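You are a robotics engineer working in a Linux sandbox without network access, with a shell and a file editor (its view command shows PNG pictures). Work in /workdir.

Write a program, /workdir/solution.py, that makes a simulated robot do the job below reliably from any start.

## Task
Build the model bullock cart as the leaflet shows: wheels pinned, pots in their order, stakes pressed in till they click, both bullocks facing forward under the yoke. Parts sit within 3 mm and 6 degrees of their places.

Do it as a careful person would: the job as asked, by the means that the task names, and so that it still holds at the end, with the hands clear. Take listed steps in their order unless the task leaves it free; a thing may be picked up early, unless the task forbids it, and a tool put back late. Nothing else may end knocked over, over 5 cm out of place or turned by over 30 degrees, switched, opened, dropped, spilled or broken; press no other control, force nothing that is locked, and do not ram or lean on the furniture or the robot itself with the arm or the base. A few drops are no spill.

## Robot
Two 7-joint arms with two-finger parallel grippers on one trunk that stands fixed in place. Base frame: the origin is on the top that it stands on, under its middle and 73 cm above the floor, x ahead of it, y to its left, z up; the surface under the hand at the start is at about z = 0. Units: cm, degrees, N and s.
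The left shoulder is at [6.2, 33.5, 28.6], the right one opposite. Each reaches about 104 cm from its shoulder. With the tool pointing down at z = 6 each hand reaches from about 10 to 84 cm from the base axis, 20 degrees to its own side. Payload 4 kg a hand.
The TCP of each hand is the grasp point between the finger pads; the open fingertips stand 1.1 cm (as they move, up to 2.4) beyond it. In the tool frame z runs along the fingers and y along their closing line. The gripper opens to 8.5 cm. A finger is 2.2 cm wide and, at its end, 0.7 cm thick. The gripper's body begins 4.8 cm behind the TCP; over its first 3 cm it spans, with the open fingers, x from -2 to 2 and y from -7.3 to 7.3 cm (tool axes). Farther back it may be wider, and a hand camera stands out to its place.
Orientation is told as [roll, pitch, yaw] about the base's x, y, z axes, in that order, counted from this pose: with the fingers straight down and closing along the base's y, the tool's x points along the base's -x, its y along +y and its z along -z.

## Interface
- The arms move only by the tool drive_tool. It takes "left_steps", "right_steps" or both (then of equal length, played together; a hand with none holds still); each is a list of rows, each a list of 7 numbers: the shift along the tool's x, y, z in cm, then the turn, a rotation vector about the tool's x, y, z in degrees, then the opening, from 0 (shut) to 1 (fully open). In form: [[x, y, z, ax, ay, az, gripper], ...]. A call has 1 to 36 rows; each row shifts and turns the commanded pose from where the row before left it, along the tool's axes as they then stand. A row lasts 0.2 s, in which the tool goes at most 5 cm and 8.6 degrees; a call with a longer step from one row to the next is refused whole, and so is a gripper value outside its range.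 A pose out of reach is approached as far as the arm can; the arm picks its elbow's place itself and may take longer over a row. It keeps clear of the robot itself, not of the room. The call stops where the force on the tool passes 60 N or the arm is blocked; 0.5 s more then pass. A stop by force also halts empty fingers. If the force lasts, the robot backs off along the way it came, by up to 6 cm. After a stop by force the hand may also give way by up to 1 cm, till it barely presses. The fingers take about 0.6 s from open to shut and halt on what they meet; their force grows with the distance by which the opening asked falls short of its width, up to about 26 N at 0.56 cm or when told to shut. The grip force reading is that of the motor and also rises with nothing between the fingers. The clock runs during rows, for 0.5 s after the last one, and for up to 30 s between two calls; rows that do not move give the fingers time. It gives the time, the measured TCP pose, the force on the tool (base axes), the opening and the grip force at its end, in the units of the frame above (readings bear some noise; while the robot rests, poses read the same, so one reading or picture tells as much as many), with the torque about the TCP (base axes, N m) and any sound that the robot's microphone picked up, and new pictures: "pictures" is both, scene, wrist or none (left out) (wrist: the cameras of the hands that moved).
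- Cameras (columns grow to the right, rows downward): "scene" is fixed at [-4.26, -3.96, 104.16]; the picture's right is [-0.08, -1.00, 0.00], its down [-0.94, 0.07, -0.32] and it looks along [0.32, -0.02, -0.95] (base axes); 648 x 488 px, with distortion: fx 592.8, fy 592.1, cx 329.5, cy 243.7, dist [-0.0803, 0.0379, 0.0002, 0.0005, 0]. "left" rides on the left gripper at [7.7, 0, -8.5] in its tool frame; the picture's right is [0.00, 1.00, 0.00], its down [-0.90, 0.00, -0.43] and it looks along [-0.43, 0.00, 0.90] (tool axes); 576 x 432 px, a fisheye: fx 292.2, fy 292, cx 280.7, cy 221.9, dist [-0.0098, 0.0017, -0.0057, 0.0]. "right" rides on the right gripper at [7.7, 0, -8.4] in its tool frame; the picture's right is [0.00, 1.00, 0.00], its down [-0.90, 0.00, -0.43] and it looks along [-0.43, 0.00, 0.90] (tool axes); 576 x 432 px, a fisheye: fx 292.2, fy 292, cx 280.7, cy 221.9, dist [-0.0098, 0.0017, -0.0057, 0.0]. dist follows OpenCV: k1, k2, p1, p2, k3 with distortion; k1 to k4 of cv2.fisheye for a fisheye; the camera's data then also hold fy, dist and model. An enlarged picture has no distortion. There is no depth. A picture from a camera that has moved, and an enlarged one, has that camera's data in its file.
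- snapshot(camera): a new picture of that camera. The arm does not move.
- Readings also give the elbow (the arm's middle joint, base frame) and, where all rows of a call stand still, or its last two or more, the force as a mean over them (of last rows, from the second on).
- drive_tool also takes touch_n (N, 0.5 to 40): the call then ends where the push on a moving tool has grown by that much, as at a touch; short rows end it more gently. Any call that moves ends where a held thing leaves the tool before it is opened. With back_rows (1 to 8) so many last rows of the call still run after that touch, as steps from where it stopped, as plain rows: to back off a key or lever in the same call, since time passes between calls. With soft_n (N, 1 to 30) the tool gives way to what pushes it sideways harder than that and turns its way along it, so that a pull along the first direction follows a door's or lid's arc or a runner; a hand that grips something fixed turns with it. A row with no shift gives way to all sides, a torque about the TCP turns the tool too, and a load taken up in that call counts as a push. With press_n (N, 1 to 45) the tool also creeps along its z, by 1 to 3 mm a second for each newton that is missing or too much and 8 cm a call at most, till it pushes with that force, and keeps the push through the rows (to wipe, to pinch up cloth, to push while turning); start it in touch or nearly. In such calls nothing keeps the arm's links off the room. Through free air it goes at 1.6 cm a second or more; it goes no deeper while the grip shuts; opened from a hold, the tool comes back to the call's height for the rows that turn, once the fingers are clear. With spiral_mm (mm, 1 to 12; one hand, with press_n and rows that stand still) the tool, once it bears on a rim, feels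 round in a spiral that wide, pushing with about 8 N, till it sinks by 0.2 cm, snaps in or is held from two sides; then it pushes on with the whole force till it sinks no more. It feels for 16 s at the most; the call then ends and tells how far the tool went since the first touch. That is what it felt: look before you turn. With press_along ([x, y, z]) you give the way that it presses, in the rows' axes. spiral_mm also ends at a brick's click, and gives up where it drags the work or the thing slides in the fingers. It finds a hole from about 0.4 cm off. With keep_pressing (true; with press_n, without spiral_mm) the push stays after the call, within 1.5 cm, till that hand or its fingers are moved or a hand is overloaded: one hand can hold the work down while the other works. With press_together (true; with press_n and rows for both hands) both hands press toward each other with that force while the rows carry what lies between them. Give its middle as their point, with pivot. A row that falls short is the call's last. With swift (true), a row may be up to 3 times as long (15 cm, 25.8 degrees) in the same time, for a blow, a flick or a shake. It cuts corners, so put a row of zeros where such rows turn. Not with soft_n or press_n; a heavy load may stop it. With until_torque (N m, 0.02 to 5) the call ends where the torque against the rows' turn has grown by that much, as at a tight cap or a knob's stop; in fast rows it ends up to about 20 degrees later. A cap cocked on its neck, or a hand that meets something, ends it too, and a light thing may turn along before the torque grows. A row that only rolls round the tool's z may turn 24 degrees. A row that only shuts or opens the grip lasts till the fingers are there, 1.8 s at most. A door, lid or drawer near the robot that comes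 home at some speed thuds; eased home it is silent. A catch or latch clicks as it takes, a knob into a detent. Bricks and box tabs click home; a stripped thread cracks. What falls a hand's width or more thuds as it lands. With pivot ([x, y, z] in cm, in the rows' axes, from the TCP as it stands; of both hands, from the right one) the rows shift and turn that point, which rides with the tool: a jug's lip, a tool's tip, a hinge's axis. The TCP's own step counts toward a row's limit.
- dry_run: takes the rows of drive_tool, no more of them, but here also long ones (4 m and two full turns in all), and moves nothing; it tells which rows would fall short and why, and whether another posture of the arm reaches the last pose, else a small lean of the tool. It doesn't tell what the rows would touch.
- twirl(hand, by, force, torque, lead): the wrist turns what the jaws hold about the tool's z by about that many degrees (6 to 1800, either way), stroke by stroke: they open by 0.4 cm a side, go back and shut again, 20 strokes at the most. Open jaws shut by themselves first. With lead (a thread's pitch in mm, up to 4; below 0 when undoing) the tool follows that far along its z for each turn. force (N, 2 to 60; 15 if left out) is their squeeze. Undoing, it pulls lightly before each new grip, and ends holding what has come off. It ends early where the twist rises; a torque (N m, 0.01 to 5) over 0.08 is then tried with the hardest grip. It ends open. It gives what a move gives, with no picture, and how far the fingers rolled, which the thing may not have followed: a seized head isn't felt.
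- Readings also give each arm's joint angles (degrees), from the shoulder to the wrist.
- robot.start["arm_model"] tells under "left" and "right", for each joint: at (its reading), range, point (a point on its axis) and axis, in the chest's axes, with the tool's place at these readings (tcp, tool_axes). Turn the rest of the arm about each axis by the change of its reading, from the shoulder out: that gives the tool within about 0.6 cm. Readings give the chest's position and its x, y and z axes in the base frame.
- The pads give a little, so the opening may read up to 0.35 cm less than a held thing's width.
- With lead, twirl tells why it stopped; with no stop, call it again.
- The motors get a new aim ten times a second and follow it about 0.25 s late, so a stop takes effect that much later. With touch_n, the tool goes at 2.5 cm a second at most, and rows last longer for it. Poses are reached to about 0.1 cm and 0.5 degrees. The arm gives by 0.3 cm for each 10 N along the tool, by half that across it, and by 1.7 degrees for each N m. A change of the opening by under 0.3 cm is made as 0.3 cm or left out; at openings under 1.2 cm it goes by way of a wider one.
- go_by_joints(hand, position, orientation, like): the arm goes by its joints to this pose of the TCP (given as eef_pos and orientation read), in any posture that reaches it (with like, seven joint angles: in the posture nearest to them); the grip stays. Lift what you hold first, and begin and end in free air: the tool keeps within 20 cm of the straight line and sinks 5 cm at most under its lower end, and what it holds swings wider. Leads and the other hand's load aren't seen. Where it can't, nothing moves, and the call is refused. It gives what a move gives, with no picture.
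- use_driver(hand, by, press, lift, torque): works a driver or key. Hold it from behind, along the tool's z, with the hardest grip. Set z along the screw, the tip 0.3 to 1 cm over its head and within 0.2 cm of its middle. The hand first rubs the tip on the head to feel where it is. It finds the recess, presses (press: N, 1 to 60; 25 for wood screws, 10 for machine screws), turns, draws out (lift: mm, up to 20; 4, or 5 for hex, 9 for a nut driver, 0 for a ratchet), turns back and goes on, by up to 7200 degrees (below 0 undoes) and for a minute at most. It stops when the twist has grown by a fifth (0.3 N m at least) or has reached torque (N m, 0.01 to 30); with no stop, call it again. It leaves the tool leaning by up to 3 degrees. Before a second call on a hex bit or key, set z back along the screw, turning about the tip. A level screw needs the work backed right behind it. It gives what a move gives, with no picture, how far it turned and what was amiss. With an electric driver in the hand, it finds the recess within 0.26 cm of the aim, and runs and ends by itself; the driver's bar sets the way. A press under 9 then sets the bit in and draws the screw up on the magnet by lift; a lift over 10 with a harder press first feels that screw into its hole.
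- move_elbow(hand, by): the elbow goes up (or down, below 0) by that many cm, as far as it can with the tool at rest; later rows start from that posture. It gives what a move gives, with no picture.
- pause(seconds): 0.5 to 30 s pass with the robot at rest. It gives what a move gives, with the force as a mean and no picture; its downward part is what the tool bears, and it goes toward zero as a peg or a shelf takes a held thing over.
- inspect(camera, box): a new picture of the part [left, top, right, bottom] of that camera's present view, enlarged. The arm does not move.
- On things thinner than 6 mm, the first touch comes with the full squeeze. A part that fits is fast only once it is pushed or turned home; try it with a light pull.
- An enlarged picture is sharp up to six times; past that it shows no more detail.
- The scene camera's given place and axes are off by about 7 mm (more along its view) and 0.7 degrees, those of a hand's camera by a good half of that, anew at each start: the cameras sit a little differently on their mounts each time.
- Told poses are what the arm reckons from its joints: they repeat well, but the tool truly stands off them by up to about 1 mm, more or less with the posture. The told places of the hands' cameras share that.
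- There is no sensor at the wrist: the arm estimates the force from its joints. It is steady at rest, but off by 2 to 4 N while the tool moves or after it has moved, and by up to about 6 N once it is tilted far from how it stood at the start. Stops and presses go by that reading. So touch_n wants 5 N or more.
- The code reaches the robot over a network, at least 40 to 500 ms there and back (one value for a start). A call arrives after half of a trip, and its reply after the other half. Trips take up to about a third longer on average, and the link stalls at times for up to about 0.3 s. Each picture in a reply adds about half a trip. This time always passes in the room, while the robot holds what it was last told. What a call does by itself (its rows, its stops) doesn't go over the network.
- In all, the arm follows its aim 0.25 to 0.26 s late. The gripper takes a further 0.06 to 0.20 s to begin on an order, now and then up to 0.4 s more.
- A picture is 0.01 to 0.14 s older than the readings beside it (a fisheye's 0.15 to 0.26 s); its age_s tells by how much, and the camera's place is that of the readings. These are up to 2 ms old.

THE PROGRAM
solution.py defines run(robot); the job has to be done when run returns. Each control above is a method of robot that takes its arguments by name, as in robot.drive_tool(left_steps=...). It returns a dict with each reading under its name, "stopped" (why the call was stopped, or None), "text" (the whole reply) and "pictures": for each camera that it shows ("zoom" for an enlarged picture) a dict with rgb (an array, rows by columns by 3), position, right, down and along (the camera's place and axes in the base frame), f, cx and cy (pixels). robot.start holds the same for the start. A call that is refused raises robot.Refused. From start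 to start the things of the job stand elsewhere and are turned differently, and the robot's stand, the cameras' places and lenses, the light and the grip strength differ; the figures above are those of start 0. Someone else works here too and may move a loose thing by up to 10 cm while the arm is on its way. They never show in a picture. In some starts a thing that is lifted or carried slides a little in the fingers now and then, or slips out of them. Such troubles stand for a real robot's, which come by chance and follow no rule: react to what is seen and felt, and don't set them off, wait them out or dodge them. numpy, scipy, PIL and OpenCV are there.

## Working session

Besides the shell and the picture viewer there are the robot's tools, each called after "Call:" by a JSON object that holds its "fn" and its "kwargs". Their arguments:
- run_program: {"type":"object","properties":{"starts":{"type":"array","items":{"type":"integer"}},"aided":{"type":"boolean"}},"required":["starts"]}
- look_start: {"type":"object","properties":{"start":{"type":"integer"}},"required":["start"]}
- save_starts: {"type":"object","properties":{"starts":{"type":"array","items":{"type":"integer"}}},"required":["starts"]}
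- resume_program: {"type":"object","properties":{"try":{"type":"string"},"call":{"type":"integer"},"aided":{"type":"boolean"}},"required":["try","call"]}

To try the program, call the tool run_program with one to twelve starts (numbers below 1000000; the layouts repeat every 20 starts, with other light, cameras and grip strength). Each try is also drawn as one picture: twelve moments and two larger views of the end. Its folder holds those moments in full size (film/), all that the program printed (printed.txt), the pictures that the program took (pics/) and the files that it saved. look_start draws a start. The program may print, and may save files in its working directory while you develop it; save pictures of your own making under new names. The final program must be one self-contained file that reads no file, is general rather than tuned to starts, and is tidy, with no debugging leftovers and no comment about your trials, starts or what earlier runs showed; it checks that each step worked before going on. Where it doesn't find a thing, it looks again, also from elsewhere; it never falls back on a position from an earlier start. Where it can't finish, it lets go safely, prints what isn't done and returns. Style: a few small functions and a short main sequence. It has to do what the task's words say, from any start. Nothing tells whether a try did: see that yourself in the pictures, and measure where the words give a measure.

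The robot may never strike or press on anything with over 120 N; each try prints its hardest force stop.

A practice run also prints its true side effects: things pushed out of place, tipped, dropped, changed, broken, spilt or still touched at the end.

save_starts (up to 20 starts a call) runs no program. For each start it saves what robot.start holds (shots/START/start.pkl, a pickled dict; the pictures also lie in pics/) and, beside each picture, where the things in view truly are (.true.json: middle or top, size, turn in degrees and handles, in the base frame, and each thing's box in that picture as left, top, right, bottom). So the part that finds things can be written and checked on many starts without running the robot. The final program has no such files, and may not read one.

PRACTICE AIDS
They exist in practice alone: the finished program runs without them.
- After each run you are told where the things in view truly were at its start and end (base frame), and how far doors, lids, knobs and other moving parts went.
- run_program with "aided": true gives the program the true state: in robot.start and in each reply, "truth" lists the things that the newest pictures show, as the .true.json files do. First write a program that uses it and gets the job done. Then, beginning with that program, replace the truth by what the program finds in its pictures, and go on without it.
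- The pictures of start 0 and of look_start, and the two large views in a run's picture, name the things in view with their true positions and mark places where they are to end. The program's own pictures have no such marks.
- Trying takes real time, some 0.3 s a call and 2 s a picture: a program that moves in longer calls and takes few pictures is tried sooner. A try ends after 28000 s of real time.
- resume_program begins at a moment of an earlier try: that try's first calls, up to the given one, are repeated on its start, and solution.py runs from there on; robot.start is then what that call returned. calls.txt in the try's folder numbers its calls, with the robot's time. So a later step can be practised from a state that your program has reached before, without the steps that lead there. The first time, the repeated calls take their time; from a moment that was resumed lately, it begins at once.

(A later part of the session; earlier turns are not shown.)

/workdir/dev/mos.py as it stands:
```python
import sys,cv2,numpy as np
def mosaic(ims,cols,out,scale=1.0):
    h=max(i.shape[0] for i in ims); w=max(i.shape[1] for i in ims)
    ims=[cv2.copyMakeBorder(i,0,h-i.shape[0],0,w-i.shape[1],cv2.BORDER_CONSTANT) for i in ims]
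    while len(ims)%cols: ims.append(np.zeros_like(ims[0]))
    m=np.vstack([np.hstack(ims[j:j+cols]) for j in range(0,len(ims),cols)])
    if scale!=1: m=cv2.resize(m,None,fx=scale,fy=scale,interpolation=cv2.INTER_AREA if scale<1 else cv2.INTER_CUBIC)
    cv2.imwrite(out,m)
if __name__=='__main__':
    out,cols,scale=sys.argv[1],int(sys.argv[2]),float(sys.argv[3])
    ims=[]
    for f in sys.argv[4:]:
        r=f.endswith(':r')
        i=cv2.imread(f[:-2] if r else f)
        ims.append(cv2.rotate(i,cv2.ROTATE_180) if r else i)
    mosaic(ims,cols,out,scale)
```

```bash
cd /workdir && cat src/g_arm.py src/h_plan.py
```

```text
# ---------------------------------------------------------------- the arms

MOUNT = frame((7.7, 0, -8.45), np.array([[0, 1, 0], [-0.903, 0, -0.4296], [-0.4296, 0, 0.903]]).T)
FULL_WIDTH = 8.5


class Arm:
    """The chain of one arm's joints, to tell what it can reach and in what posture."""

    def __init__(self, start, side):
        model = start["arm_model"][side]
        self.chest = frame(start["chest position"], np.array(start["chest axes"]).T)
        self.at, self.points, self.axes = np.array(model["at"]), np.array(model["point"]), unit(np.array(model["axis"]))
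        self.tool = frame(model["tcp"], Rotation.from_matrix(np.array(model["tool_axes"]).T).as_matrix())
        self.low, self.high = np.array(model["range"]).T + np.array([[7, 7, 7, 18, 7, 7, 7], [-7, -7, -7, -4, -7, -7, -7]])
        self.shoulder = placed(self.chest, self.points[1])
        self.wrist_length = np.linalg.norm(self.points[5] - model["tcp"])

    def forward(self, angles):
        """The tool's pose, and how it moves for a degree of each joint."""
        pose, points, axes = self.chest, [], []
        turns = Rotation.from_rotvec(self.axes * (angles - self.at)[:, None], degrees=True).as_matrix()
        for point, axis, turned in zip(self.points, self.axes, turns):
            points.append(placed(pose, point))
            axes.append(pose[:3, :3] @ axis)
            pose = pose @ frame(point - turned @ point, turned)
        pose = pose @ self.tool
        return pose, np.vstack([np.radians(np.cross(axes, pose[:3, 3] - points)).T, np.transpose(axes)])

    def posture(self, goal):
        """Joint angles with the elbow up that reach the goal, or None."""
        reach = goal[:3, 3] - self.wrist_length * goal[:3, 2] - self.shoulder
        if not 25.5 < np.linalg.norm(reach) < 72.5:
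            return None
        heading = np.degrees(np.arctan2(reach[1], reach[0])) * np.sign(self.axes[0, 2])
        angles = np.array([heading, 20.0, 0, 110, 0, 50, 0])
        for count in range(60):
            pose, jacobian = self.forward(angles)
            error = step_between(pose, goal)
            if count > 8 and np.abs(error).max() < 0.1:
                return angles
            free = np.ones(7)
            for _ in range(2):
                solver = np.linalg.pinv(jacobian * free, 1e-3)
                settle = np.array([0, 0, -0.5 * angles[2], 0, 0, 0, 0]) * free * (count < 30)
                change = solver @ error + settle - solver @ (jacobian @ settle)
                free = 1.0 - (((angles <= self.low) & (change < 0)) | ((angles >= self.high) & (change > 0)))
            angles = angles + change * min(1, 25 / max(np.abs(change).max(), 1e-9))
            if count < 12:
                angles[6] = (angles[6] + 180) % 360 - 180
            angles = np.clip(angles, self.low, self.high) if count >= 12 else angles
            if count == 8 and ((angles < self.low) | (angles > self.high)).any():
                angles[6] = np.clip(angles[6], self.low[6], self.high[6])
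        return None


class Hand:
    """One arm with its gripper and camera. Both hands share the latest readings."""

    def __init__(self, robot, side, readings):
        self.robot, self.side, self.readings = robot, side, readings
        self.arm = Arm(robot.start, side)
        self.mount, self.tint = MOUNT, np.ones(3)
        self.opening, self.heard = FULL_WIDTH, ""
        self.load = None                                # the thing that it holds, placed in the tool's frame

    @property
    def pose(self):
        axes = Rotation.from_euler("xyz", self.readings[self.side + "_orientation"], degrees=True).as_matrix()
        return frame(self.readings[self.side + "_eef_pos"], axes) @ FINGERS_DOWN

    @property
    def width(self):
        return self.readings[self.side + "_width"]

    @property
    def angles(self):
        return np.array(self.readings[self.side + "_joint angles"])

    def order(self, control, **arguments):
        reply = getattr(self.robot, control)(**arguments)
        self.readings.update(reply)
        self.heard += " ".join(line for line in reply["text"].splitlines() if line.startswith("heard"))
        if self.load and self.width < self.load.kind.width - 0.5:
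            raise Trouble(f"the {self.load.kind.name} is not in the hand")
        return reply["stopped"]

    def follow(self, poses, **options):
        """Drives through the poses, one a row. Returns whether a touch that was asked for ended it."""
        rows = [[*map(float, step_between(np.eye(4), inverse(last) @ pose)), float(min(self.opening / FULL_WIDTH, 1))]
                for last, pose in zip([self.pose] + poses, poses)]
        for first in range(0, len(rows), 36):
            stopped = self.order("drive_tool", **{self.side + "_steps": rows[first:first + 36]}, **options)
            if stopped and not options:
                raise Trouble(f"the {self.side} hand was stopped: {stopped}")
            if stopped:
                return True
        return False

    def move(self, *goals, stride=3.0, **options):
        """Drives in straight lines through the goals, by stride cm a row at most."""
        poses = []
        for last, goal in zip((self.pose, *goals), goals):
            step = step_between(last, goal)
            count = int(max(np.linalg.norm(step[:3]) / stride, np.linalg.norm(step[3:]) / 7.5)) + 1
            poses += [nudged(last, step * (k + 1) / count) for k in range(count)]
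        return self.follow(poses, **options)

    def settle(self, goal, point=np.zeros(3), tolerance=0.04):
        """Corrects the pose until this point of the tool reads where the goal has it."""
        for _ in range(6):
            if (np.linalg.norm(placed(goal, point) - placed(self.pose, point)) < tolerance
                    and np.linalg.norm(step_between(self.pose, goal)[3:]) < 0.4):
                return
            self.move(goal, stride=1.0)

    def open_to(self, width):
        self.opening = width
        self.follow([self.pose])

    def look(self, points=None):
        """A picture from the hand's camera: all that it sees, or enlarged around the points."""
        if points is None:
            picture = self.robot.snapshot(camera=self.side)["pictures"][self.side]
        else:
            whole = View(self.robot.start["pictures"][self.side], self.pose, self.mount)
            pixels = whole.project(points)
            half = np.clip(np.ptp(pixels, axis=0).max() / 2 + 12, 48, 200)
            middle = np.clip((pixels.min(0) + pixels.max(0)) / 2, half, whole.size - half)
            part = np.r_[middle - half, middle + half].astype(int).tolist()
            picture = self.robot.inspect(camera=self.side, box=part)["pictures"]["zoom"]
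        return View(picture, self.pose, self.mount, self.width, self.tint)


# ---------------------------------------------------------------- planning

WRIST = Block(np.vstack([circle(4.8, z, 8) for z in (-36, -19)]))
ROOM = [Block(np.vstack([circle(5, z, 8) for z in (0, top)]) + (x, y, 0))
        for x, y, top in ((6.2, 33.5, 35), (6.2, -33.5, 35), (0, 0, 100))] + box((-20, 120), (-99, 99), (-5, 0)).blocks
PLAY = 1.3                                              # how much wider than a thing the jaws open for it


@lru_cache
def hand_points(width):
    """Points all over the hand at this opening, and the room that each of them wants."""
    blocks = gripper_shape(width).blocks + CAMERA_BOX.blocks + [WRIST]
    points = [block.corners for block in blocks]
    for block in blocks:
        for a, b in itertools.combinations(block.corners, 2):
            points.append(np.linspace(a, b, int(np.linalg.norm(b - a) / 0.3) + 2))
    points = np.vstack(points)
    behind = fingertip_z(width) - points[:, 2]
    cell = np.select([behind < 4, behind < 11], [0.45, 1.0], 2.5)[:, None]
    keep = np.unique(np.c_[np.floor(points / cell), cell], axis=0, return_index=True)[1]
    return points[keep], 0.08 + 0.06 * behind[keep]


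def clearance(points, wants, blocks):
    """The least room that the points have to spare, up to 1 cm."""
    gaps = cdist([block.middle for block in blocks], points) - [[block.radius] for block in blocks] - wants
    near = [(block, np.flatnonzero(row < 1)) for block, row in zip(blocks, gaps) if row.min() < 1]
    return min([1.0] + [(block.distance(points[which]) - wants[which]).min() for block, which in near])


def hand_clearance(tool, width, blocks):
    points, wants = hand_points(round(width, 1))
    return clearance(placed(tool, points), wants, blocks)


def strain(hand, tool):
    """A rough price of a tool pose: for its tilt, its reach, a camera facing the shoulder, and reaching across."""
    outward = tool[:3, 3] - hand.arm.wrist_length * tool[:3, 2] - hand.arm.shoulder
    reach = np.linalg.norm(outward)
    twist = angle_between(tool[:3, 0] * [1, 1, 0], outward * [1, 1, 0])
    across = -tool[1, 3] * np.sign(hand.arm.shoulder[1])
    excess = np.array([(29 - reach) / 3, (reach - 55) / 20, (across - 12) / 15]).clip(0)
    return (angle_between(tool[:3, 2], -Z) / 35) ** 2 + (twist / 170) ** 4 + excess @ excess


def stance(hand, tools, stations, blocks, watched=np.zeros((0, 3))):
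    """The price and the index of the best of these tool poses, or (inf, None).

    The hand must be free at each station (a shift from the pose, an opening) and reach the first and the last;
    from the last one its camera should see the watched points."""
    best = (np.inf, None)
    for price, k in sorted((strain(hand, tool), k) for k, tool in enumerate(tools)):
        if price >= min(best[0], 9):
            break
        poses = [shift(*way) @ tools[k] for way, _ in stations]
        spare = 1.0
        for pose, (_, width) in zip(poses, stations):
            spare = min(spare, hand_clearance(pose, width, blocks)) if spare > 0 else spare
        if spare > 0:
            price += 3 * max(0.2 - spare, 0)
            price += 2 * hidden(watched, (poses[-1] @ hand.mount)[:3, 3], blocks).sum() / max(len(watched), 1)
            if price < best[0] and all(hand.arm.posture(pose) is not None for pose in (poses[0], poses[-1])):
                best = (price, k)
    return best


@lru_cache
def grips(kind):
    """The ways to hold a kind of thing, each as a price and the tool's pose in the thing's frame; cheapest first."""
    found = []
    sides = (0,) if len(kind.twins) >= len(SPINS) else (0, 180)
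    for (rank, pinch), side, lean, bite, aside in itertools.product(
            enumerate(kind.pinches), sides, range(-60, 61, 15), (1.0, 0.7, 0.45), (0, -0.5, 0.5)):
        grip = pinch @ turn(Z, side) @ turn(Y, lean) @ shift(aside, 0, bite - fingertip_z(kind.width))
        if hand_clearance(grip, kind.width + 0.8, kind.shape.blocks) > 0:
            found.append((0.7 * rank + (lean / 60) ** 2 + 0.6 * (1 - bite) + 0.6 * abs(aside), grip))
    return sorted(found, key=lambda pair: pair[0])


def taking(hand, thing, grip, blocks):
    """The price and the twin for taking a thing with this grip."""
    width = thing.kind.width
    stations = [(0 * Z, width + PLAY), (0 * Z, width + 0.8), (2 * Z, width + PLAY), (5 * Z, width + PLAY)]
    low = placed(thing.pose, thing.kind.shape.points)[:, 2].min()
    ground = box((-4, 4), (-4, 4), (low - 1, low)).at(shift(*thing.pose[:2, 3])).blocks
    rack = thing.extra.at(thing.pose).blocks
    price, k = stance(hand, [thing.pose @ twin @ grip for twin in thing.kind.twins], stations, blocks + ground + rack,
                      thing.coat[::3, :3])
    return price, thing.kind.twins[k or 0]


def setting(hand, kind, home, grip, blocks):
    """The price and the twin for bringing a thing that is held with this grip to its home pose."""
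    start = home[:3, 2] * (kind.entry + 0.5)
    stations = [(0 * Z, kind.width), (0 * Z, kind.width + 0.8), (3 * Z, kind.width + 0.8), (start / 2, kind.width),
                (start + 4 * Z, kind.width), (start, kind.width)]
    price, k = stance(hand, [home @ twin @ grip for twin in kind.twins], stations, blocks,
                      placed(home, kind.coat[::3, :3]) + start)
    return price, kind.twins[k or 0]


def plan(hands, thing, home, blocks):
    """The cheapest way to bring a thing home in one grip: (price, hand, the tool's pose in the thing's frame)."""
    best = (np.inf, None, None)
    for base, grip in grips(thing.kind):
        for hand in hands:
            if base + 0.3 < best[0]:
                price, twin = taking(hand, thing, grip, blocks)
                if base + price < best[0]:
                    price += base + setting(hand, thing.kind, home, grip, blocks)[0]
                    best = min(best, (price, hand, twin @ grip), key=lambda way: way[0])
    return best


def route(hand, goal, blocks, top):
    """Poses from over the hand to over the goal, along which the joints turn evenly and all stays above top."""
    posture = hand.arm.posture(goal)
    if posture is None:
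        raise Trouble(f"the {hand.side} hand cannot reach {goal[:3, 3].round(1)}")
    shares = np.linspace(0, 1, int(np.abs(posture - hand.angles).max() / 15) + 3)
    path = [hand.arm.forward(hand.angles + (posture - hand.angles) * share)[0] for share in shares]
    first, last = step_between(path[0], hand.pose), step_between(path[-1], goal)
    path = [nudged(pose, first + (last - first) * share) for pose, share in zip(path, shares)]
    points = hand_points(round(hand.width, 1))[0]
    if hand.load:
        points = np.vstack([points, placed(hand.load.pose, hand.load.kind.shape.corners())])
    for level in top + np.arange(0, 24, 2):
        lifted = [shift(z=max(level - placed(pose, points)[:, 2].min(), 0)) @ pose for pose in path]
        if all(clearance(placed(pose, points), np.full(len(points), 0.8), blocks) > 0 for pose in lifted[1:-1]):
            return lifted
    raise Trouble(f"the {hand.side} hand has no free way to {goal[:3, 3].round(1)}")
```

```bash
cd /workdir && cat src/i_site.py src/j_work.py dev/wrap.py dev/lib.py
```

```text
# ---------------------------------------------------------------- the work place

GOOD = 0.25                                             # the least mark of a fit that is believed
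ON_TABLE = (0.4, 0.4, 0.08, 0.15, 0.15, 2)


def downward(x, y, z, heading=0.0):
    return shift(x, y, z) @ turn(Z, heading) @ FINGERS_DOWN


class Site:
    """The two hands, and what is known of the things around them."""

    def __init__(self, robot):
        readings = dict(robot.start)
        self.hands = [Hand(robot, side, readings) for side in ("left", "right")]
        self.cart = self.leaflet = None
        self.loose, self.racks, self.built = [], [], []
        self.busy = None

    def blocks(self, *but):
        things = [thing for thing in (self.cart, self.leaflet, *self.loose) if thing and thing not in but]
        return ROOM + self.racks + [block for thing in things for block in thing.blocks]

    def hover(self, hand, goal):
        """Takes the hand to a safe height over the goal, with the other hand out of the way."""
        if self.busy not in (None, hand):
            self.park(self.busy)
        self.busy = hand
        tops = [block.corners[:, 2].max() for thing in (self.cart, *self.loose) if thing for block in thing.blocks]
        path = route(hand, goal, self.blocks(), max(tops + [10]) + 1.5)
        hand.move(path[0])
        hand.move(*path[1:])

    def go(self, hand, goal):
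        self.hover(hand, goal)
        hand.move(goal)

    def park(self, hand):
        side = np.sign(hand.arm.shoulder[1])
        self.hover(hand, downward(30, side * 46, 32, 180))
        self.busy = None

    def view_of(self, hand, x, y, z, headings=range(0, 360, 45)):
        """A picture from above this place, or none if the hand cannot get there."""
        tools = [downward(x, y, z, heading) for heading in headings]
        _, k = stance(hand, tools, [(0 * Z, hand.width)], self.blocks())
        if k is None:
            return []
        self.go(hand, tools[k])
        return [hand.look()]

    def nearest_hand(self, point):
        return min(self.hands, key=lambda hand: np.linalg.norm(hand.arm.shoulder - point))

    def first_look(self):
        """Finds the cart from high above, and learns each camera's colour cast from the bare wood."""
        views = []
        for hand in self.hands:
            side = np.sign(hand.arm.shoulder[1])
            self.go(hand, shift(38, 26 * side - 8, 35) @ turn(Y, 14) @ FINGERS_DOWN)
            views.append(hand.look())
            hand.tint = views[-1].tint = np.median(views[-1].rgb[30:230, 130:450], axis=(0, 1))
        survey = Survey(views)
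        self.cart, = survey.find(CART.rests(), 1, [])[:1]
        self.leaflet, = survey.find(LEAFLET.rests(), 1, [])[:1]

    def calibrate(self, hand):
        """Finds how the camera sits on the hand, from the finger pads and three views of the cart."""
        x, y = self.cart.pose[:2, 3]
        views = [view for dx, dy, heading in ((-5, 0, 180), (0, 5, 90), (3, 0, 0))
                 for view in self.view_of(hand, x + dx, y + dy, 20, [heading])]
        sights = [(view, CART.shape, hiders_for(view, [])) for view in views] + [(views[0], gripper_shape(hand.width), [])]

        def relate(x):
            mount, cart = nudged(hand.mount, x[:6]), nudged(self.cart.pose, x[6:12])
            tools = [nudged(view.tool, error) for view, error in zip(views, x[12:].reshape(-1, 6))]
            return [(tool @ mount, cart) for tool in tools] + [(mount, np.eye(4))]

        x, agreement = align(sights, relate, [0.4] * 6 + [1, 1, 0.3, 0.1, 0.1, 3] + [0.045] * 6 * len(views), 0.7)
        if agreement < 0.7:
            raise Trouble(f"the {hand.side} camera could not be calibrated")
        hand.mount, self.cart.pose = nudged(hand.mount, x[:6]), nudged(self.cart.pose, x[6:12])
        for view in views:
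            view.pose = view.tool @ hand.mount
        return views

    def take_stock(self, views):
        """Finds the loose parts."""
        middle = placed(self.cart.pose, (8.5, 0, 0))
        for hand in self.hands[::-1]:
            side = np.sign(hand.arm.shoulder[1])
            for dx, dy in ((-5, 22), (3, 30), (-5, 38)):
                views += self.view_of(hand, middle[0] + dx, middle[1] + side * dy, 24)
        survey = Survey(views)
        self.leaflet, = survey.find(LEAFLET.rests(), 1, [])[:1]
        for kind, count in KIT.items():
            self.loose += survey.find(kind.rests()[:1], count, self.blocks())[:count]

    def check_cart(self, hand, views):
        """Fits the cart to these views anew."""
        x, y = self.cart.pose[:2, 3]
        heading = np.degrees(np.arctan2(self.cart.pose[1, 0], self.cart.pose[0, 0]))
        level = replace(self.cart, pose=shift(x, y) @ turn(Z, heading) @ CART.stored)
        held = replace(hand.load, pose=hand.pose @ hand.load.pose).blocks if hand.load else []
        mark, cart = fit(views, level, self.blocks(self.cart) + held, ON_TABLE, 0.3)
        if mark < 0.6:
            raise Trouble("the cart is not where it was")
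        self.cart = cart


# ---------------------------------------------------------------- the work

IN_HAND = (0.3, 0.02, 0.3, 0.7, 6, 0.7)


@dataclass(eq=False)
class Seat:
    """A part's place, in the cart's frame."""
    kind: Kind
    pose: np.ndarray


def seats_for(pot_order):
    """All places, in the order of the leaflet's steps."""
    return ([Seat(WHEEL, shift(0, side * WHEEL_Y, AXLE_Z) @ turn(X, -90 * side)) for side in SIDES]
            + [Seat(PIN, shift(0, side * PIN_Y, AXLE_Z + 0.6)) for side in SIDES]
            + [Seat(POTS[paint], shift(x, 0, DECK_Z - 0.8)) for paint, x in zip(pot_order, WELL_XS)]
            + [Seat(STAKE, shift(x, side * STAKE_Y, DECK_Z)) for side in SIDES for x in STAKE_XS]
            + [Seat(RAIL, shift(0, side * STAKE_Y, DECK_Z + 3.3)) for side in SIDES]
            + [Seat(BULLOCK, shift(BULLOCK_X, side * BULLOCK_Y, BOARD_Z)) for side in SIDES]
            + [Seat(YOKE, shift(YOKE_X, 0, POLE_Z) @ turn(Z, 90))])


def pick(site, hand, thing, grip):
    """Looks at the thing from close by, takes it with this grip and lifts it clear."""
    kind = thing.kind
    hand.opening = kind.width + PLAY
    site.go(hand, shift(z=5) @ thing.pose @ grip)
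    mark, seen = fit([hand.look()], thing, site.blocks(thing))
    if mark < GOOD:
        raise Trouble(f"the {kind.name} is not where it was")
    thing.pose = seen.pose
    goal = thing.pose @ grip
    hand.move(shift(z=2) @ goal)
    if hand.move(goal, stride=0.5, touch_n=9):
        raise Trouble(f"the fingers met something beside the {kind.name}")
    hand.settle(goal, tolerance=0.1)
    hand.open_to(0)
    site.loose.remove(thing)
    site.racks += thing.extra.at(thing.pose).blocks
    hand.load = Thing(kind, inverse(grip))
    hand.move(shift(z=3) @ hand.pose, stride=1.0)


def check_load(site, hand, views):
    """Fits the held thing to these views anew: it may have slid or turned between the pads."""
    views = [View(view.picture, np.eye(4), hand.mount, view.width, view.tint) for view in views]
    mark, hand.load = fit(views, hand.load, [], IN_HAND, 0.3)
    if mark < GOOD:
        raise Trouble(f"the {hand.load.kind.name} cannot be made out in the hand")


def insert(site, hand, seat):
    """Carries the held thing to its seat and slides it in."""
    kind = seat.kind
    price, twin = setting(hand, kind, site.cart.pose @ seat.pose, inverse(hand.load.pose), site.blocks())

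    def tool(gap):
        return site.cart.pose @ seat.pose @ shift(z=gap) @ twin @ inverse(hand.load.pose)

    site.hover(hand, tool(kind.entry + 0.5))
    views = [hand.look()]
    check_load(site, hand, views)
    site.check_cart(hand, views)
    for attempt in range(4):
        hand.move(tool(kind.entry + 0.5), stride=1.5)
        views = [hand.look(), hand.look(placed(hand.pose @ hand.load.pose, kind.shape.corners()))]
        check_load(site, hand, views[1:])
        site.check_cart(hand, views)
        hand.settle(tool(kind.entry + 0.2), hand.load.pose[:3, 3])
        hand.move(tool(-0.1), stride=0.25, touch_n=8)
        if (hand.pose - tool(0))[:3, 3] @ (site.cart.pose @ seat.pose)[:3, 2] < 0.3:
            return
    raise Trouble(f"the {kind.name} does not go in")


def let_go(hand):
    width, hand.load = hand.load.kind.width, None
    hand.open_to(width + 0.8)
    hand.move(shift(z=5) @ hand.pose, stride=1.5)


def sits(site, hand, seat):
    """Whether a new picture shows a part in its seat."""
    views = [hand.look()]
    site.check_cart(hand, views)
    home = site.cart.pose @ seat.pose
    mark, seen = fit(views, Thing(seat.kind, home), site.blocks(), (0.1, 0.1, 0.1, 2, 2, 2), 0.3)
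    error = step_between(home, seen.pose)
    return mark > GOOD and np.linalg.norm(error[:3]) < 0.3 and np.linalg.norm(error[3:]) < 6


def press_home(site, hand, seat):
    """Presses a stake down with the shut fingertips until it clicks."""
    top = site.cart.pose @ seat.pose @ shift(z=4.75 + fingertip_z(0))
    tools = [top @ spin @ FINGERS_DOWN @ shift(y=0.25) for spin in SPINS]
    _, k = stance(hand, tools, [(0 * Z, 0), (3 * Z, 0)], site.blocks())
    hand.opening = 0
    site.go(hand, shift(z=0.4) @ tools[k])
    for force in (20, 32, 45):
        if "snap" not in hand.heard:
            hand.follow([hand.pose] * 4, press_n=force)
    hand.move(shift(z=5) @ tools[k], stride=1.5)
    if "snap" not in hand.heard:
        raise Trouble("the stake did not click")


def choose(site, seat):
    """Which part to take for a seat, with which hand and grip."""
    best = (np.inf, None, None, None)
    for thing in sorted((thing for thing in site.loose if thing.kind is seat.kind), key=lambda thing: -thing.pose[0, 3]):
        if best[0] > 1.2:
            way = plan(site.hands, thing, site.cart.pose @ seat.pose, site.blocks(thing))
            best = min(best, (*way, thing), key=lambda way: way[0])
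    if best[1] is None:
        raise Trouble(f"there is no way to take the {seat.kind.name}")
    return best[1:]


def fill(site, seat):
    hand, grip, thing = choose(site, seat)
    pick(site, hand, thing, grip)
    hand.heard = ""
    insert(site, hand, seat)
    let_go(hand)
    if not sits(site, hand, seat):
        raise Trouble(f"the {seat.kind.name} does not sit in its place")
    if seat.kind is STAKE and "snap" not in hand.heard:
        press_home(site, hand, seat)
    site.cart.extra += seat.kind.shape.bulk().at(seat.pose)
    site.built.append(seat)


def run(robot):
    site = Site(robot)
    site.first_look()
    views = [view for hand in site.hands for view in site.calibrate(hand)]
    site.take_stock(views)
    for seat in seats_for(("orange", "purple", "teal")):
        fill(site, seat)
    site.park(site.busy)


# ---- development wrapper (not part of the final program)
import pickle as _pk, time as _time, traceback as _tb
np.set_printoptions(precision=2, suppress=True, linewidth=200)
class _Spy:
    def __init__(s, robot):
        s._r = robot; s.start = robot.start; s.Refused = robot.Refused; s.n = 0; s.truth = robot.start.get('truth')
        s.f = open('replies.pkl', 'wb'); _pk.dump(dict(robot.start), s.f)
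    def __getattr__(s, name):
        def call(**a):
            r = getattr(s._r, name)(**a); s.n += 1
            _pk.dump((name, a, dict(r)), s.f); s.f.flush()
            if r.get('truth'): s.truth = r['truth']
            side = 'left' if 'left_steps' in a else 'right' if 'right_steps' in a else a.get('hand') or a.get('camera')
            heard = [l for l in r['text'].splitlines() if l.startswith('heard')]
            if name == 'drive_tool':
                o = {k: v for k, v in a.items() if not k.endswith('steps')}
                _log(f"   #{s.n} {side[0]} {len(a[side+'_steps'])}r", o or '', np.array(r[side+'_eef_pos']), np.array(r[side+'_orientation']), 'F', np.array(r[side+'_ft_force']), 'w', r[side+'_width'], r['stopped'] or '', *heard)
            else: _log(f"   #{s.n} {name} {side}", r.get('stopped') or '', *heard)
            return r
        return call
_LOG = []
def _log(*a):
    if not _LOG: _LOG.append(open('log.txt', 'w'))
    print(*a, file=_LOG[0], flush=True)
def _wrap(name, show):
    f = globals()[name]
    def g(*a, **k):
        r = f(*a, **k); show(r, *a, **k); return r
    globals()[name] = g
_wrap('fit', lambda r, views, thing, *a, **k: None if _QUIET else _log(f"  fit {thing.kind.name} mark {r[0]:.2f} at", r[1].pose[:3, 3], 'step', step_between(thing.pose, r[1].pose)))
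_QUIET = []
_find0 = Survey.find
def _find(self, rests, count, *a, **k):
    _QUIET.append(1); t = _time.time(); r = _find0(self, rests, count, *a, **k); _QUIET.pop()
    _log('  find', rests[0].kind.name, len(rests), [(round(getattr(x, 'mark', -1), 2), x.pose[:3, 3].round(1).tolist()) for x in r[:count + 1]], '%.1fs' % (_time.time() - t)); return r
Survey.find = _find
_fill0 = fill
def fill(site, seat):
    _log('== fill', seat.kind.name, seat.pose[:3, 3], 'call', _SPY[0].n); return _fill0(site, seat)
_run0, _SPY = run, []
def run(robot):
    _SPY[:] = [_Spy(robot)]
    try: _run0(_SPY[0])
    except Exception: 
        _log(_tb.format_exc()); print(_tb.format_exc()[-600:])
import sys,glob,pickle,time,json
sys.path.insert(0,'/workdir'); sys.path.insert(0,'/workdir/dev')
src=''.join(open(f).read() for f in sorted(glob.glob('/workdir/src/[a-z]_*.py')))
exec(compile(src,'src','exec'))
from mos import mosaic
np.set_printoptions(precision=2,suppress=True,linewidth=170)
def bgr(v): return cv2.cvtColor(np.clip(v.rgb,0,255).astype(np.uint8),cv2.COLOR_RGB2BGR)
def rot(i): return cv2.rotate(i,cv2.ROTATE_180)
def survey_log(n):
    f=sorted(glob.glob(f'/workdir/runs/00[789]_start{n}/log.pkl'))[-1]
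    return pickle.load(open(f,'rb'))
def view_of(e,mount=MOUNT): return View(e['pic'],e['tool'],mount,e['width'])
def draw(v,shape,pose,im=None,k=2,col=(0,255,0),hiders=()):
    if im is None: im=cv2.resize(bgr(v),None,fx=k,fy=k,interpolation=cv2.INTER_CUBIC)
    o=Outline(v,shape,pose,hiders)
    for p in o.pixels: cv2.circle(im,tuple(np.round(((p+0.5)*k-0.5)*8).astype(int)),6,col,-1,cv2.LINE_AA,3)
    return im
SH=dict(cart=cart_shape(),wheel=wheel_shape(),pin=pin_shape(),stake=stake_shape(),rail=bar_shape(14.4,(-6,0,6),'blue'),yoke=bar_shape(11.6,(0,),'red'),bullock=bullock_shape(),**{c+' pot':pot_shape(c) for c in('orange','purple','teal')})
def truth_parts(truth):
    out=[];seen=set()
    for t in truth:
        key=(t['name'],tuple(np.round(t['centre'],0)))
        if key in seen: continue
        seen.add(key)
        n=t['name']; P=shift(*t['centre'])@turn(Z,t['yaw'])
        if n=='cart body': out.append(('cart',shift(*t['centre'][:2],0.04)@turn(Z,t['yaw'])@shift(-8.5)))
        elif n=='cart wheel': out.append(('wheel',P@turn(X,90)))
        elif n=='brass linchpin': out.append(('pin',P@shift(z=0.2)))
        elif n=='side rail': out.append(('rail',P@shift(z=-0.5)))
        elif n=='red yoke': out.append(('yoke',P@turn(Z,90)@shift(z=-0.5)))
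        elif n=='toy bullock': out.append(('bullock',P@shift(-1.9,0,-4.5)))
        elif n.endswith('pot'): out.append((n,P@shift(z=-2.5)))
        elif n=='yellow stake': out.append(('stake',P@shift(z=-2.0)))
    st=sorted([p for k,p in out if k=='stake'],key=lambda p:p[0,3])
    if len(st)==3:
        d=unit(st[2][:3,3]-st[0][:3,3])*4.4
        out+=[('stake',shift(*(d*k))@st[2]) for k in(1,2,3)]
    return out
def mounts():
    return pickle.load(open('/workdir/dev/mounts.pkl','rb'))

KIND={'cart':CART,'wheel':WHEEL,'pin':PIN,'stake':STAKE,'rail':RAIL,'yoke':YOKE,'bullock':BULLOCK,**{c+' pot':POTS[c] for c in POTS}}
def views_of(n,tags,nominal=False):
    L=survey_log(n); M=mounts(); out=[]
    for t in tags:
        s=L[t]['side']; o=L['overL' if s=='left' else 'overR']
        tint=np.median(np.float32(o['pic']['rgb'][30:230,130:450]).reshape(-1,3),0)
        out.append(View(L[t]['pic'],L[t]['tool'],MOUNT if nominal else M[n,s],L[t]['width'],tint))
    return out
def err(kind,P,T):
    e=[step_between(T@s,P) for s in kind.twins]
    e=min(e,key=lambda e:np.linalg.norm(e[3:])+10*np.linalg.norm(e[:3]))
    if len(kind.twins)>=24: e[3:]-=T[:3,2]*(e[3:]@T[:3,2])
    return e
def old_view(r,tag):
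    L=pickle.load(open(f'/workdir/runs/{r}_start0/log.pkl','rb')); e=[e for e in L if e['tag']==tag][0]; s=e['hand']
    rd=e['read']; tool=frame(rd[s+'_eef_pos'],Rotation.from_euler('xyz',rd[s+'_orientation'],degrees=True).as_matrix())@FINGERS_DOWN
    o=survey_log(0)['overL' if s=='left' else 'overR']
    return View(e['pic'],tool,mounts()[0,s],rd[s+'_width'],np.median(np.float32(o['pic']['rgb'][30:230,130:450]).reshape(-1,3),0))
```

```bash
cd /workdir && ls runs/ runs/009_start0 runs/009_start0/pics | head -60; cat runs/009_start0/log.txt | cut -c1-200 | sed -n 1,140p
```

```text
runs/:
002_start1
003_start0
004_start0
005_start0
006_start0
007_start0
007_start2
008_start1
008_start10
008_start3
008_start4
008_start5
008_start6
008_start7
008_start8
008_start9
009_start0

runs/009_start0:
calls.txt
film
film.png
log.txt
pics
printed.txt
replies.pkl
solution.py

runs/009_start0/pics:
000_left.json
000_left.png
000_right.json
000_right.png
000_scene.json
000_scene.png
004_left.json
004_left.png
012_right.json
012_right.png
021_left.json
021_left.png
026_left.json
026_left.png
031_left.json
031_left.png
039_right.json
039_right.png
044_right.json
044_right.png
050_right.json
050_right.png
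055_right.json
055_right.png
060_right.json
060_right.png
065_right.json
065_right.png
072_left.json
072_left.png
   #1 l 1r  [45.87  3.65 36.22] [0. 0. 0.] F [ 0.  -0.1  0. ] w 8.51 
   #2 l 6r  [37.98 18.09 35.03] [-0.1 14.1  0.1] F [ 1.3 -0.7 -0.3] w 8.51 
   #3 l 1r  [38.05 17.88 35.04] [ 0.1 14.2  0.1] F [ 0.8 -0.9 -0.4] w 8.51 
   #4 snapshot left 
   #5 l 1r  [38.05 17.89 35.04] [ 0.1 14.2  0.1] F [ 0.8 -1.  -0.3] w 8.51 
   #6 l 30r  [30.03 46.06 31.94] [  0.1   0.2 179.9] F [1.  0.  0.7] w 8.51 
   #7 r 1r  [ 46.87 -41.65  27.19] [0.1 0.  0. ] F [-0.6 -0.2  1. ] w 8.51 
   #8 r 6r  [ 37.94 -34.01  35.02] [ 0.  13.7  0.1] F [-0.1  0.5  1.4] w 8.51 
   #9 r 1r  [ 37.99 -34.04  35.02] [ 0.1 14.3  0.1] F [-1.5  0.4  0.1] w 8.51 
   #10 snapshot right 
  find cart 1 [(np.float64(0.75), [29.7, 3.6, 0.4])] 0.9s
  find leaflet 1 [(np.float64(0.74), [47.5, -5.7, 0.0]), (np.float64(0.34), [68.2, -1.4, 0.0])] 0.6s
   #11 r 1r  [ 37.99 -34.02  35.02] [ 0.1 14.3  0.1] F [-1.4  0.4 -0.1] w 8.51 
   #12 r 28r  [ 29.98 -45.89  32.  ] [ -0.1   0.1 179.9] F [-0.3  1.4  1.4] w 8.51 
   #13 l 1r  [30.04 46.04 31.93] [  0.1   0.1 179.8] F [1.  0.  0.5] w 8.51 
   #14 l 21r  [24.74  3.59 19.95] [ -0.2   0.2 179.9] F [2.1 0.2 1.5] w 8.51 
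   #15 l 1r  [24.77  3.62 19.99] [  0.    0.2 179.9] F [2.2 0.2 1.5] w 8.51 
   #16 snapshot left 
   #17 l 1r  [24.77  3.62 19.98] [  0.    0.2 179.9] F [2.2 0.3 1.5] w 8.51 
   #18 l 18r  [29.77  8.65 19.96] [ 0.1  0.2 90. ] F [ 0.2 -0.2  0.9] w 8.51 
   #19 l 1r  [29.71  8.65 20.07] [ 0.2  0.2 90.1] F [-0.1 -0.1  0.9] w 8.51 
   #20 snapshot left 
   #21 l 1r  [29.71  8.65 20.06] [ 0.1  0.2 90.1] F [ 0.1 -0.2  0.8] w 8.51 
   #22 l 16r  [32.72  3.57 19.86] [0.3 0.  0. ] F [ 0.9 -0.3  2. ] w 8.51 
   #23 l 1r  [32.76  3.67 20.  ] [0.3 0.  0. ] F [ 1.2 -0.2  1.2] w 8.51 
   #24 snapshot left 
   #25 l 1r  [32.76  3.66 20.  ] [0.3 0.  0. ] F [ 1.1 -0.2  1.1] w 8.51 
   #26 l 29r  [29.92 46.08 31.85] [   0.2    0.1 -179.7] F [ 1.4 -0.3  1.2] w 8.51 
   #27 r 1r  [ 29.99 -45.91  31.99] [ -0.1   0.  179.8] F [-0.4  1.7  1.5] w 8.51 
   #28 r 22r  [25.2   3.39 19.86] [   0.4    0.3 -179.9] F [0.1 0.7 1.1] w 8.51 
   #29 r 1r  [25.2   3.44 20.04] [  -0.2   -0.2 -179.9] F [-0.8 -1.4  1.3] w 8.51 
   #30 snapshot right 
   #31 r 1r  [25.21  3.43 20.03] [  -0.2   -0.2 -179.9] F [-0.7 -1.2  1.6] w 8.51 
   #32 r 14r  [30.32  8.4  19.92] [ 0.   0.  89.5] F [-1.1 -1.1  0.4] w 8.51 
   #33 r 1r  [30.19  8.41 20.07] [ 0.  -0.1 90.1] F [-0.6 -1.   0.2] w 8.51 
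   #34 snapshot right 
   #35 r 1r  [30.19  8.4  20.04] [ 0.   0.  90.1] F [-1.  -1.1  0.2] w 8.51 
   #36 r 36r  [33.03  3.69 19.79] [ -0.2   0.3 -13.9] F [-1.2  0.4  1.3] w 8.51 
   #37 r 2r  [33.19  3.52 20.  ] [-0.1  0.2  0.4] F [-1.5 -0.7  2. ] w 8.51 
   #38 r 1r  [33.18  3.44 19.94] [ 0.4  0.2 -0.2] F [-1.1  0.9  1.3] w 8.51 
   #39 snapshot right 
   #40 r 1r  [33.18  3.42 19.94] [ 0.4  0.2 -0.2] F [-0.9  0.9  1.1] w 8.51 
   #41 r 30r  [ 25.23 -26.98  24.14] [  0.2   0.5 180. ] F [-0.6  0.3  1.4] w 8.51 
   #42 r 1r  [ 25.26 -27.08  24.02] [   0.2   -0.1 -179.9] F [-1.1 -0.7  2.4] w 8.51 
   #43 snapshot right 
   #44 r 1r  [ 25.26 -27.08  24.02] [   0.2   -0.1 -179.9] F [-0.9 -0.6  2.1] w 8.51 
   #45 r 6r  [ 33.27 -35.11  23.89] [  -0.4   -0.1 -180. ] F [-1.7  0.6 -0.2] w 8.51 
   #46 r 1r  [ 33.28 -35.03  24.01] [   0.2    0.  -179.9] F [-1.9  0.5  0.3] w 8.51 
   #47 snapshot right 
   #48 r 1r  [ 33.28 -35.03  23.99] [   0.2    0.  -179.9] F [-2.   0.6  0.4] w 8.51 
   #49 r 9r  [ 25.17 -43.03  23.98] [ -0.2   0.1 134.9] F [0.2 0.3 1.4] w 8.51 
   #50 r 1r  [ 25.26 -42.98  24.03] [  0.2  -0.3 135.1] F [-1.  -0.5 -0.1] w 8.51 
   #51 snapshot right 
   #52 r 1r  [ 25.27 -42.99  24.04] [  0.2  -0.3 135.1] F [-1.5 -0.5  0.4] w 8.51 
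   #53 r 10r  [ 29.92 -45.97  32.05] [  0.2   0.1 179.8] F [-0.5 -0.7  0.8] w 8.51 
   #54 l 1r  [29.93 46.06 31.81] [   0.2    0.  -179.8] F [ 1.3 -0.4  1.4] w 8.51 
   #55 l 14r  [25.2  16.98 24.06] [  0.   -0.1 135.1] F [ 0.8 -0.5  0.2] w 8.51 
   #56 l 1r  [25.28 16.91 24.02] [  0.1   0.  134.7] F [ 0.9 -1.3  0.3] w 8.51 
   #57 snapshot left 
   #58 l 1r  [25.28 16.94 24.01] [  0.1  -0.1 134.7] F [ 1.  -1.2  0.1] w 8.51 
   #59 l 10r  [33.27 24.98 24.1 ] [   0.1   -0.1 -179.7] F [-0.4 -0.8 -0.2] w 8.51 
   #60 l 1r  [33.21 24.95 23.99] [   0.     0.  -179.9] F [ 0.  -0.4 -0.8] w 8.51 
   #61 snapshot left 
   #62 l 1r  [33.21 24.96 23.99] [   0.     0.  -179.9] F [-0.1 -0.4 -1. ] w 8.51 
   #63 l 5r  [25.33 32.89 23.91] [  0.3   0.6 179.8] F [ 0.7 -0.6 -0.1] w 8.51 
   #64 l 1r  [25.26 32.98 23.99] [ -0.2  -0.4 179.9] F [ 0.  -0.5  0. ] w 8.51 
   #65 snapshot left 
  find leaflet 1 [(np.float64(0.98), [48.1, -5.8, -0.1]), (np.float64(0.74), [48.0, -1.4, -0.1])] 1.8s
  find wheel 1 [(np.float64(0.66), [35.7, 19.2, 5.0]), (np.float64(0.65), [21.8, 20.5, 5.0]), (np.float64(0.04), [21.8, 20.0, 5.1])] 3.6s
  find bullock 1 [(np.float64(0.47), [23.4, -28.1, 0.5]), (np.float64(0.26), [23.4, -33.3, 0.5])] 2.2s
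  find rail 1 [(np.float64(0.81), [26.8, -42.1, 0.6]), (np.float64(0.74), [26.8, -38.0, 0.5]), (np.float64(0.04), [30.9, -43.9, 0.6])] 1.9s
  find yoke 1 [(np.float64(0.74), [37.4, -32.7, 0.5]), (np.float64(0.02), [20.4, 26.3, 0.6])] 1.3s
  find orange pot 1 [(np.float64(0.66), [42.3, -29.0, 0.5]), (np.float64(0.05), [52.9, -39.8, 0.6])] 1.3s
  find purple pot 1 [(np.float64(0.54), [42.2, -41.4, 0.6])] 1.0s
  find teal pot 1 [(np.float64(0.66), [42.3, -35.2, 0.5])] 1.0s
  find stake 1 [(np.float64(0.78), [32.1, 31.8, 1.4]), (np.float64(0.75), [18.9, 33.0, 1.4]), (np.float64(0.73), [36.4, 31.3, 1.4]), (np.float64(0.72), [27.7, 32.2, 1.4]), (np.float64(0.71), [40.8, 30
  find linchpin 1 [(np.float64(0.72), [31.4, 25.1, 2.4]), (np.float64(0.69), [27.1, 25.4, 2.4])] 0.2s
== fill wheel [ 0.  -5.7  6.2] call 65
   #66 l 1r  [25.24 32.98 23.98] [ -0.2  -0.5 179.9] F [ 0.  -0.4 -0.1] w 2.36 
   #67 l 10r  [35.68 19.23 15.6 ] [  0.   -0.1 174.7] F [1.1 0.4 0.7] w 2.39 
   #68 l 1r  [35.78 19.28 15.7 ] [  0.    0.1 174.7] F [0.9 0.2 0.2] w 2.39 
   #69 snapshot left 
  fit wheel mark 0.78 at [35.7  19.22  4.96] step [-0.    0.01 -0.   -0.01  0.    0.31]
   #70 l 2r  [35.72 19.18 12.58] [  0.    0.  175.2] F [-0.8 -0.6  0.9] w 2.39 
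   #71 l 4r {'touch_n': 9} [35.68 19.2  10.68] [  0.    0.1 175.2] F [1.4 0.  1.4] w 2.36 
   #72 l 1r  [35.68 19.2  10.68] [  0.    0.1 175.2] F [1.4 0.1 1.4] w 1.01 
   #73 l 4r  [35.61 19.23 13.64] [  0.    0.1 175.2] F [ 1.9 -0.8  0.3] w 1.01 
   #74 l 3r  [35.66 19.23 21.6 ] [  0.    0.1 175.2] F [ 0.5  0.5 -0.9] w 1.01 
   #75 l 12r  [19.84  3.47 21.39] [ 0.1 -0.2 90.2] F [ 1.9 -0.2  0.6] w 1.01 
   #76 snapshot left 
  fit wheel mark 0.57 at [-0.13  0.    5.89] step [-0.13  0.    0.23 -0.08  1.96 -0.09]
  fit cart mark 0.93 at [30.26  3.48 -0.04] step [ 0.04  0.02 -0.08  0.14 -0.04 -0.01]
   #77 l 7r  [19.88  3.04 12.06] [-0.3 -1.7 90.1] F [1.5 0.  0.5] w 1.01 
   #78 snapshot left 
   #79 inspect left 
  fit wheel mark 0.52 at [-0.11  0.01  5.78] step [ 0.01  0.01 -0.11  0.35  2.56  0.02]
  fit cart mark 0.92 at [30.24  3.5  -0.03] step [-0.01  0.02 -0.07  0.12 -0.1   0.01]
   #80 l 1r  [20.32  2.87 11.9 ] [ 0.4 -4.7 90.1] F [ 0.9 -1.4  0.2] w 1.01 
   #81 l 1r  [20.31  2.88 11.92] [ 0.4 -4.7 90. ] F [ 1.  -1.4  0.2] w 1.01 
   #82 l 1r  [20.29  2.8  11.91] [-0.1 -4.7 90.1] F [ 1.8 -0.7  0.6] w 1.01 
   #83 l 1r  [20.19  2.94 11.89] [-0.1 -4.6 90.1] F [ 2.3 -0.5  0.7] w 1.01 
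   #84 l 1r  [20.29  2.78 11.98] [ 0.4 -4.7 90.6] F [ 1.2  0.  -0.1] w 1.01 
   #85 l 1r  [20.28  2.9  11.88] [ 0.4 -4.7 90. ] F [1.7 0.4 0. ] w 1.01 
   #86 l 18r {'touch_n': 8} [24.53  2.89 11.85] [ 0.1 -4.8 90.1] F [-0.8  2.3  0.5] w 1.01 
   #87 l 1r  [24.54  2.89 11.84] [ 0.1 -4.8 90.1] F [ 1.   1.2 -0.3] w 1.84 
   #88 l 4r  [24.57  2.88 16.89] [ 0.1 -4.7 90.2] F [ 1.3  1.3 -0.2] w 1.84 
   #89 snapshot left 
  fit cart mark 0.90 at [30.24  3.5   0.02] step [ 0.   -0.   -0.02  0.08 -0.03  0.05]
  fit wheel mark 0.52 at [24.55  3.44  6.21] step [ 0.01 -0.02 -0.   -0.01 -0.53 -1.08]
== fill wheel [0.  5.7 6.2] call 89
   #90 l 1r  [24.54  2.91 16.88] [ 0.1 -4.8 90.1] F [1.4 0.7 0.2] w 2.32 
   #91 l 15r  [23.23 20.38 15.42] [  0.3 -14.7 174.9] F [ 1.  -0.9 -0.4] w 2.32 
   #92 l 1r  [23.21 20.39 15.41] [ -0.3 -15.3 174.4] F [-0.2 -0.9  0.2] w 2.32 
   #93 snapshot left 
  fit wheel mark 0.77 at [21.69 20.5   4.96] step [-0.08 -0.02 -0.01 -0.01 -0.    0.12]
   #94 l 1r  [23.15 20.3  12.37] [  0.2 -14.9 174.8] F [-0.6 -0.9  0. ] w 2.32 
   #95 l 4r {'touch_n': 9} [23.15 20.38 10.48] [ -0.3 -14.8 174.9] F [ 1.  -0.5 -0.1] w 2.32 
   #96 l 1r  [23.15 20.38 10.49] [ -0.3 -14.7 174.9] F [ 1.1 -0.5  0.2] w 1.01 
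   #97 l 4r  [23.14 20.38 13.53] [ -0.3 -14.7 174.9] F [ 0.   0.8 -2.1] w 1.01 
   #98 l 3r  [23.22 20.39 21.94] [ -0.3 -14.7 174.9] F [0.7 0.2 0.3] w 1.01 
   #99 l 14r  [40.56  3.53 22.06] [ 0.2  0.  90.5] F [ 0.1 -0.6  1. ] w 1.01 
   #100 snapshot left 
  fit wheel mark 0.61 at [-0.1   0.01  5.82] step [-0.1   0.01  0.16 -0.01  0.61 -0.11]
  fit cart mark 0.93 at [30.22  3.49 -0.  ] step [-0.02 -0.   -0.04  0.11  0.03  0.  ]
   #101 l 7r  [40.56  3.4  12.1 ] [-0.2 -0.5 90.1] F [1.2 0.5 1.2] w 1.01 
   #102 snapshot left 
   #103 inspect left 
  fit wheel mark 0.49 at [-0.13  0.02  5.82] step [-0.03  0.01 -0.01  0.21  0.14  0.19]
  fit cart mark 0.94 at [30.21  3.47 -0.03] step [-0.01 -0.02 -0.07  0.03  0.03  0.07]
   #104 l 1r  [40.32  3.32 11.95] [ 0.3 -1.1 90.1] F [1.4 0.3 0.7] w 1.01 
   #105 l 1r  [40.24  3.32 12.02] [ 0.3 -0.5 90.7] F [0.8 1.  1.3] w 1.01 
   #106 l 1r  [40.2   3.31 12.  ] [ 0.3 -1.  90.7] F [1.5 0.8 0.7] w 1.01 
   #107 l 1r  [40.3   3.31 11.89] [ 0.4 -1.  90.2] F [0.8 0.9 0.7] w 1.01 
   #108 l 1r  [40.24  3.4  12.01] [ 0.  -0.6 90.6] F [1.  0.4 0.6] w 1.01 
   #109 l 1r  [40.26  3.3  12.  ] [ 0.  -0.6 90.5] F [0.6 0.4 0.6] w 1.01 
   #110 l 18r {'touch_n': 8} [35.94  3.3  11.97] [ 0.3 -0.8 90.5] F [ 2.5  0.3 -2.3] w 1.01 
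   #111 l 1r  [35.95  3.24 11.99] [ 0.3 -0.8 90.5] F [ 1.8 -0.4  0.1] w 1.84 
   #112 l 4r  [36.02  3.29 17.04] [ 0.3 -0.8 90.6] F [0.9 0.3 0.8] w 1.84 
   #113 snapshot left 
  fit cart mark 0.91 at [30.08  3.39  0.  ] step [-0.13 -0.08 -0.04  0.09 -0.06  0.15]
```

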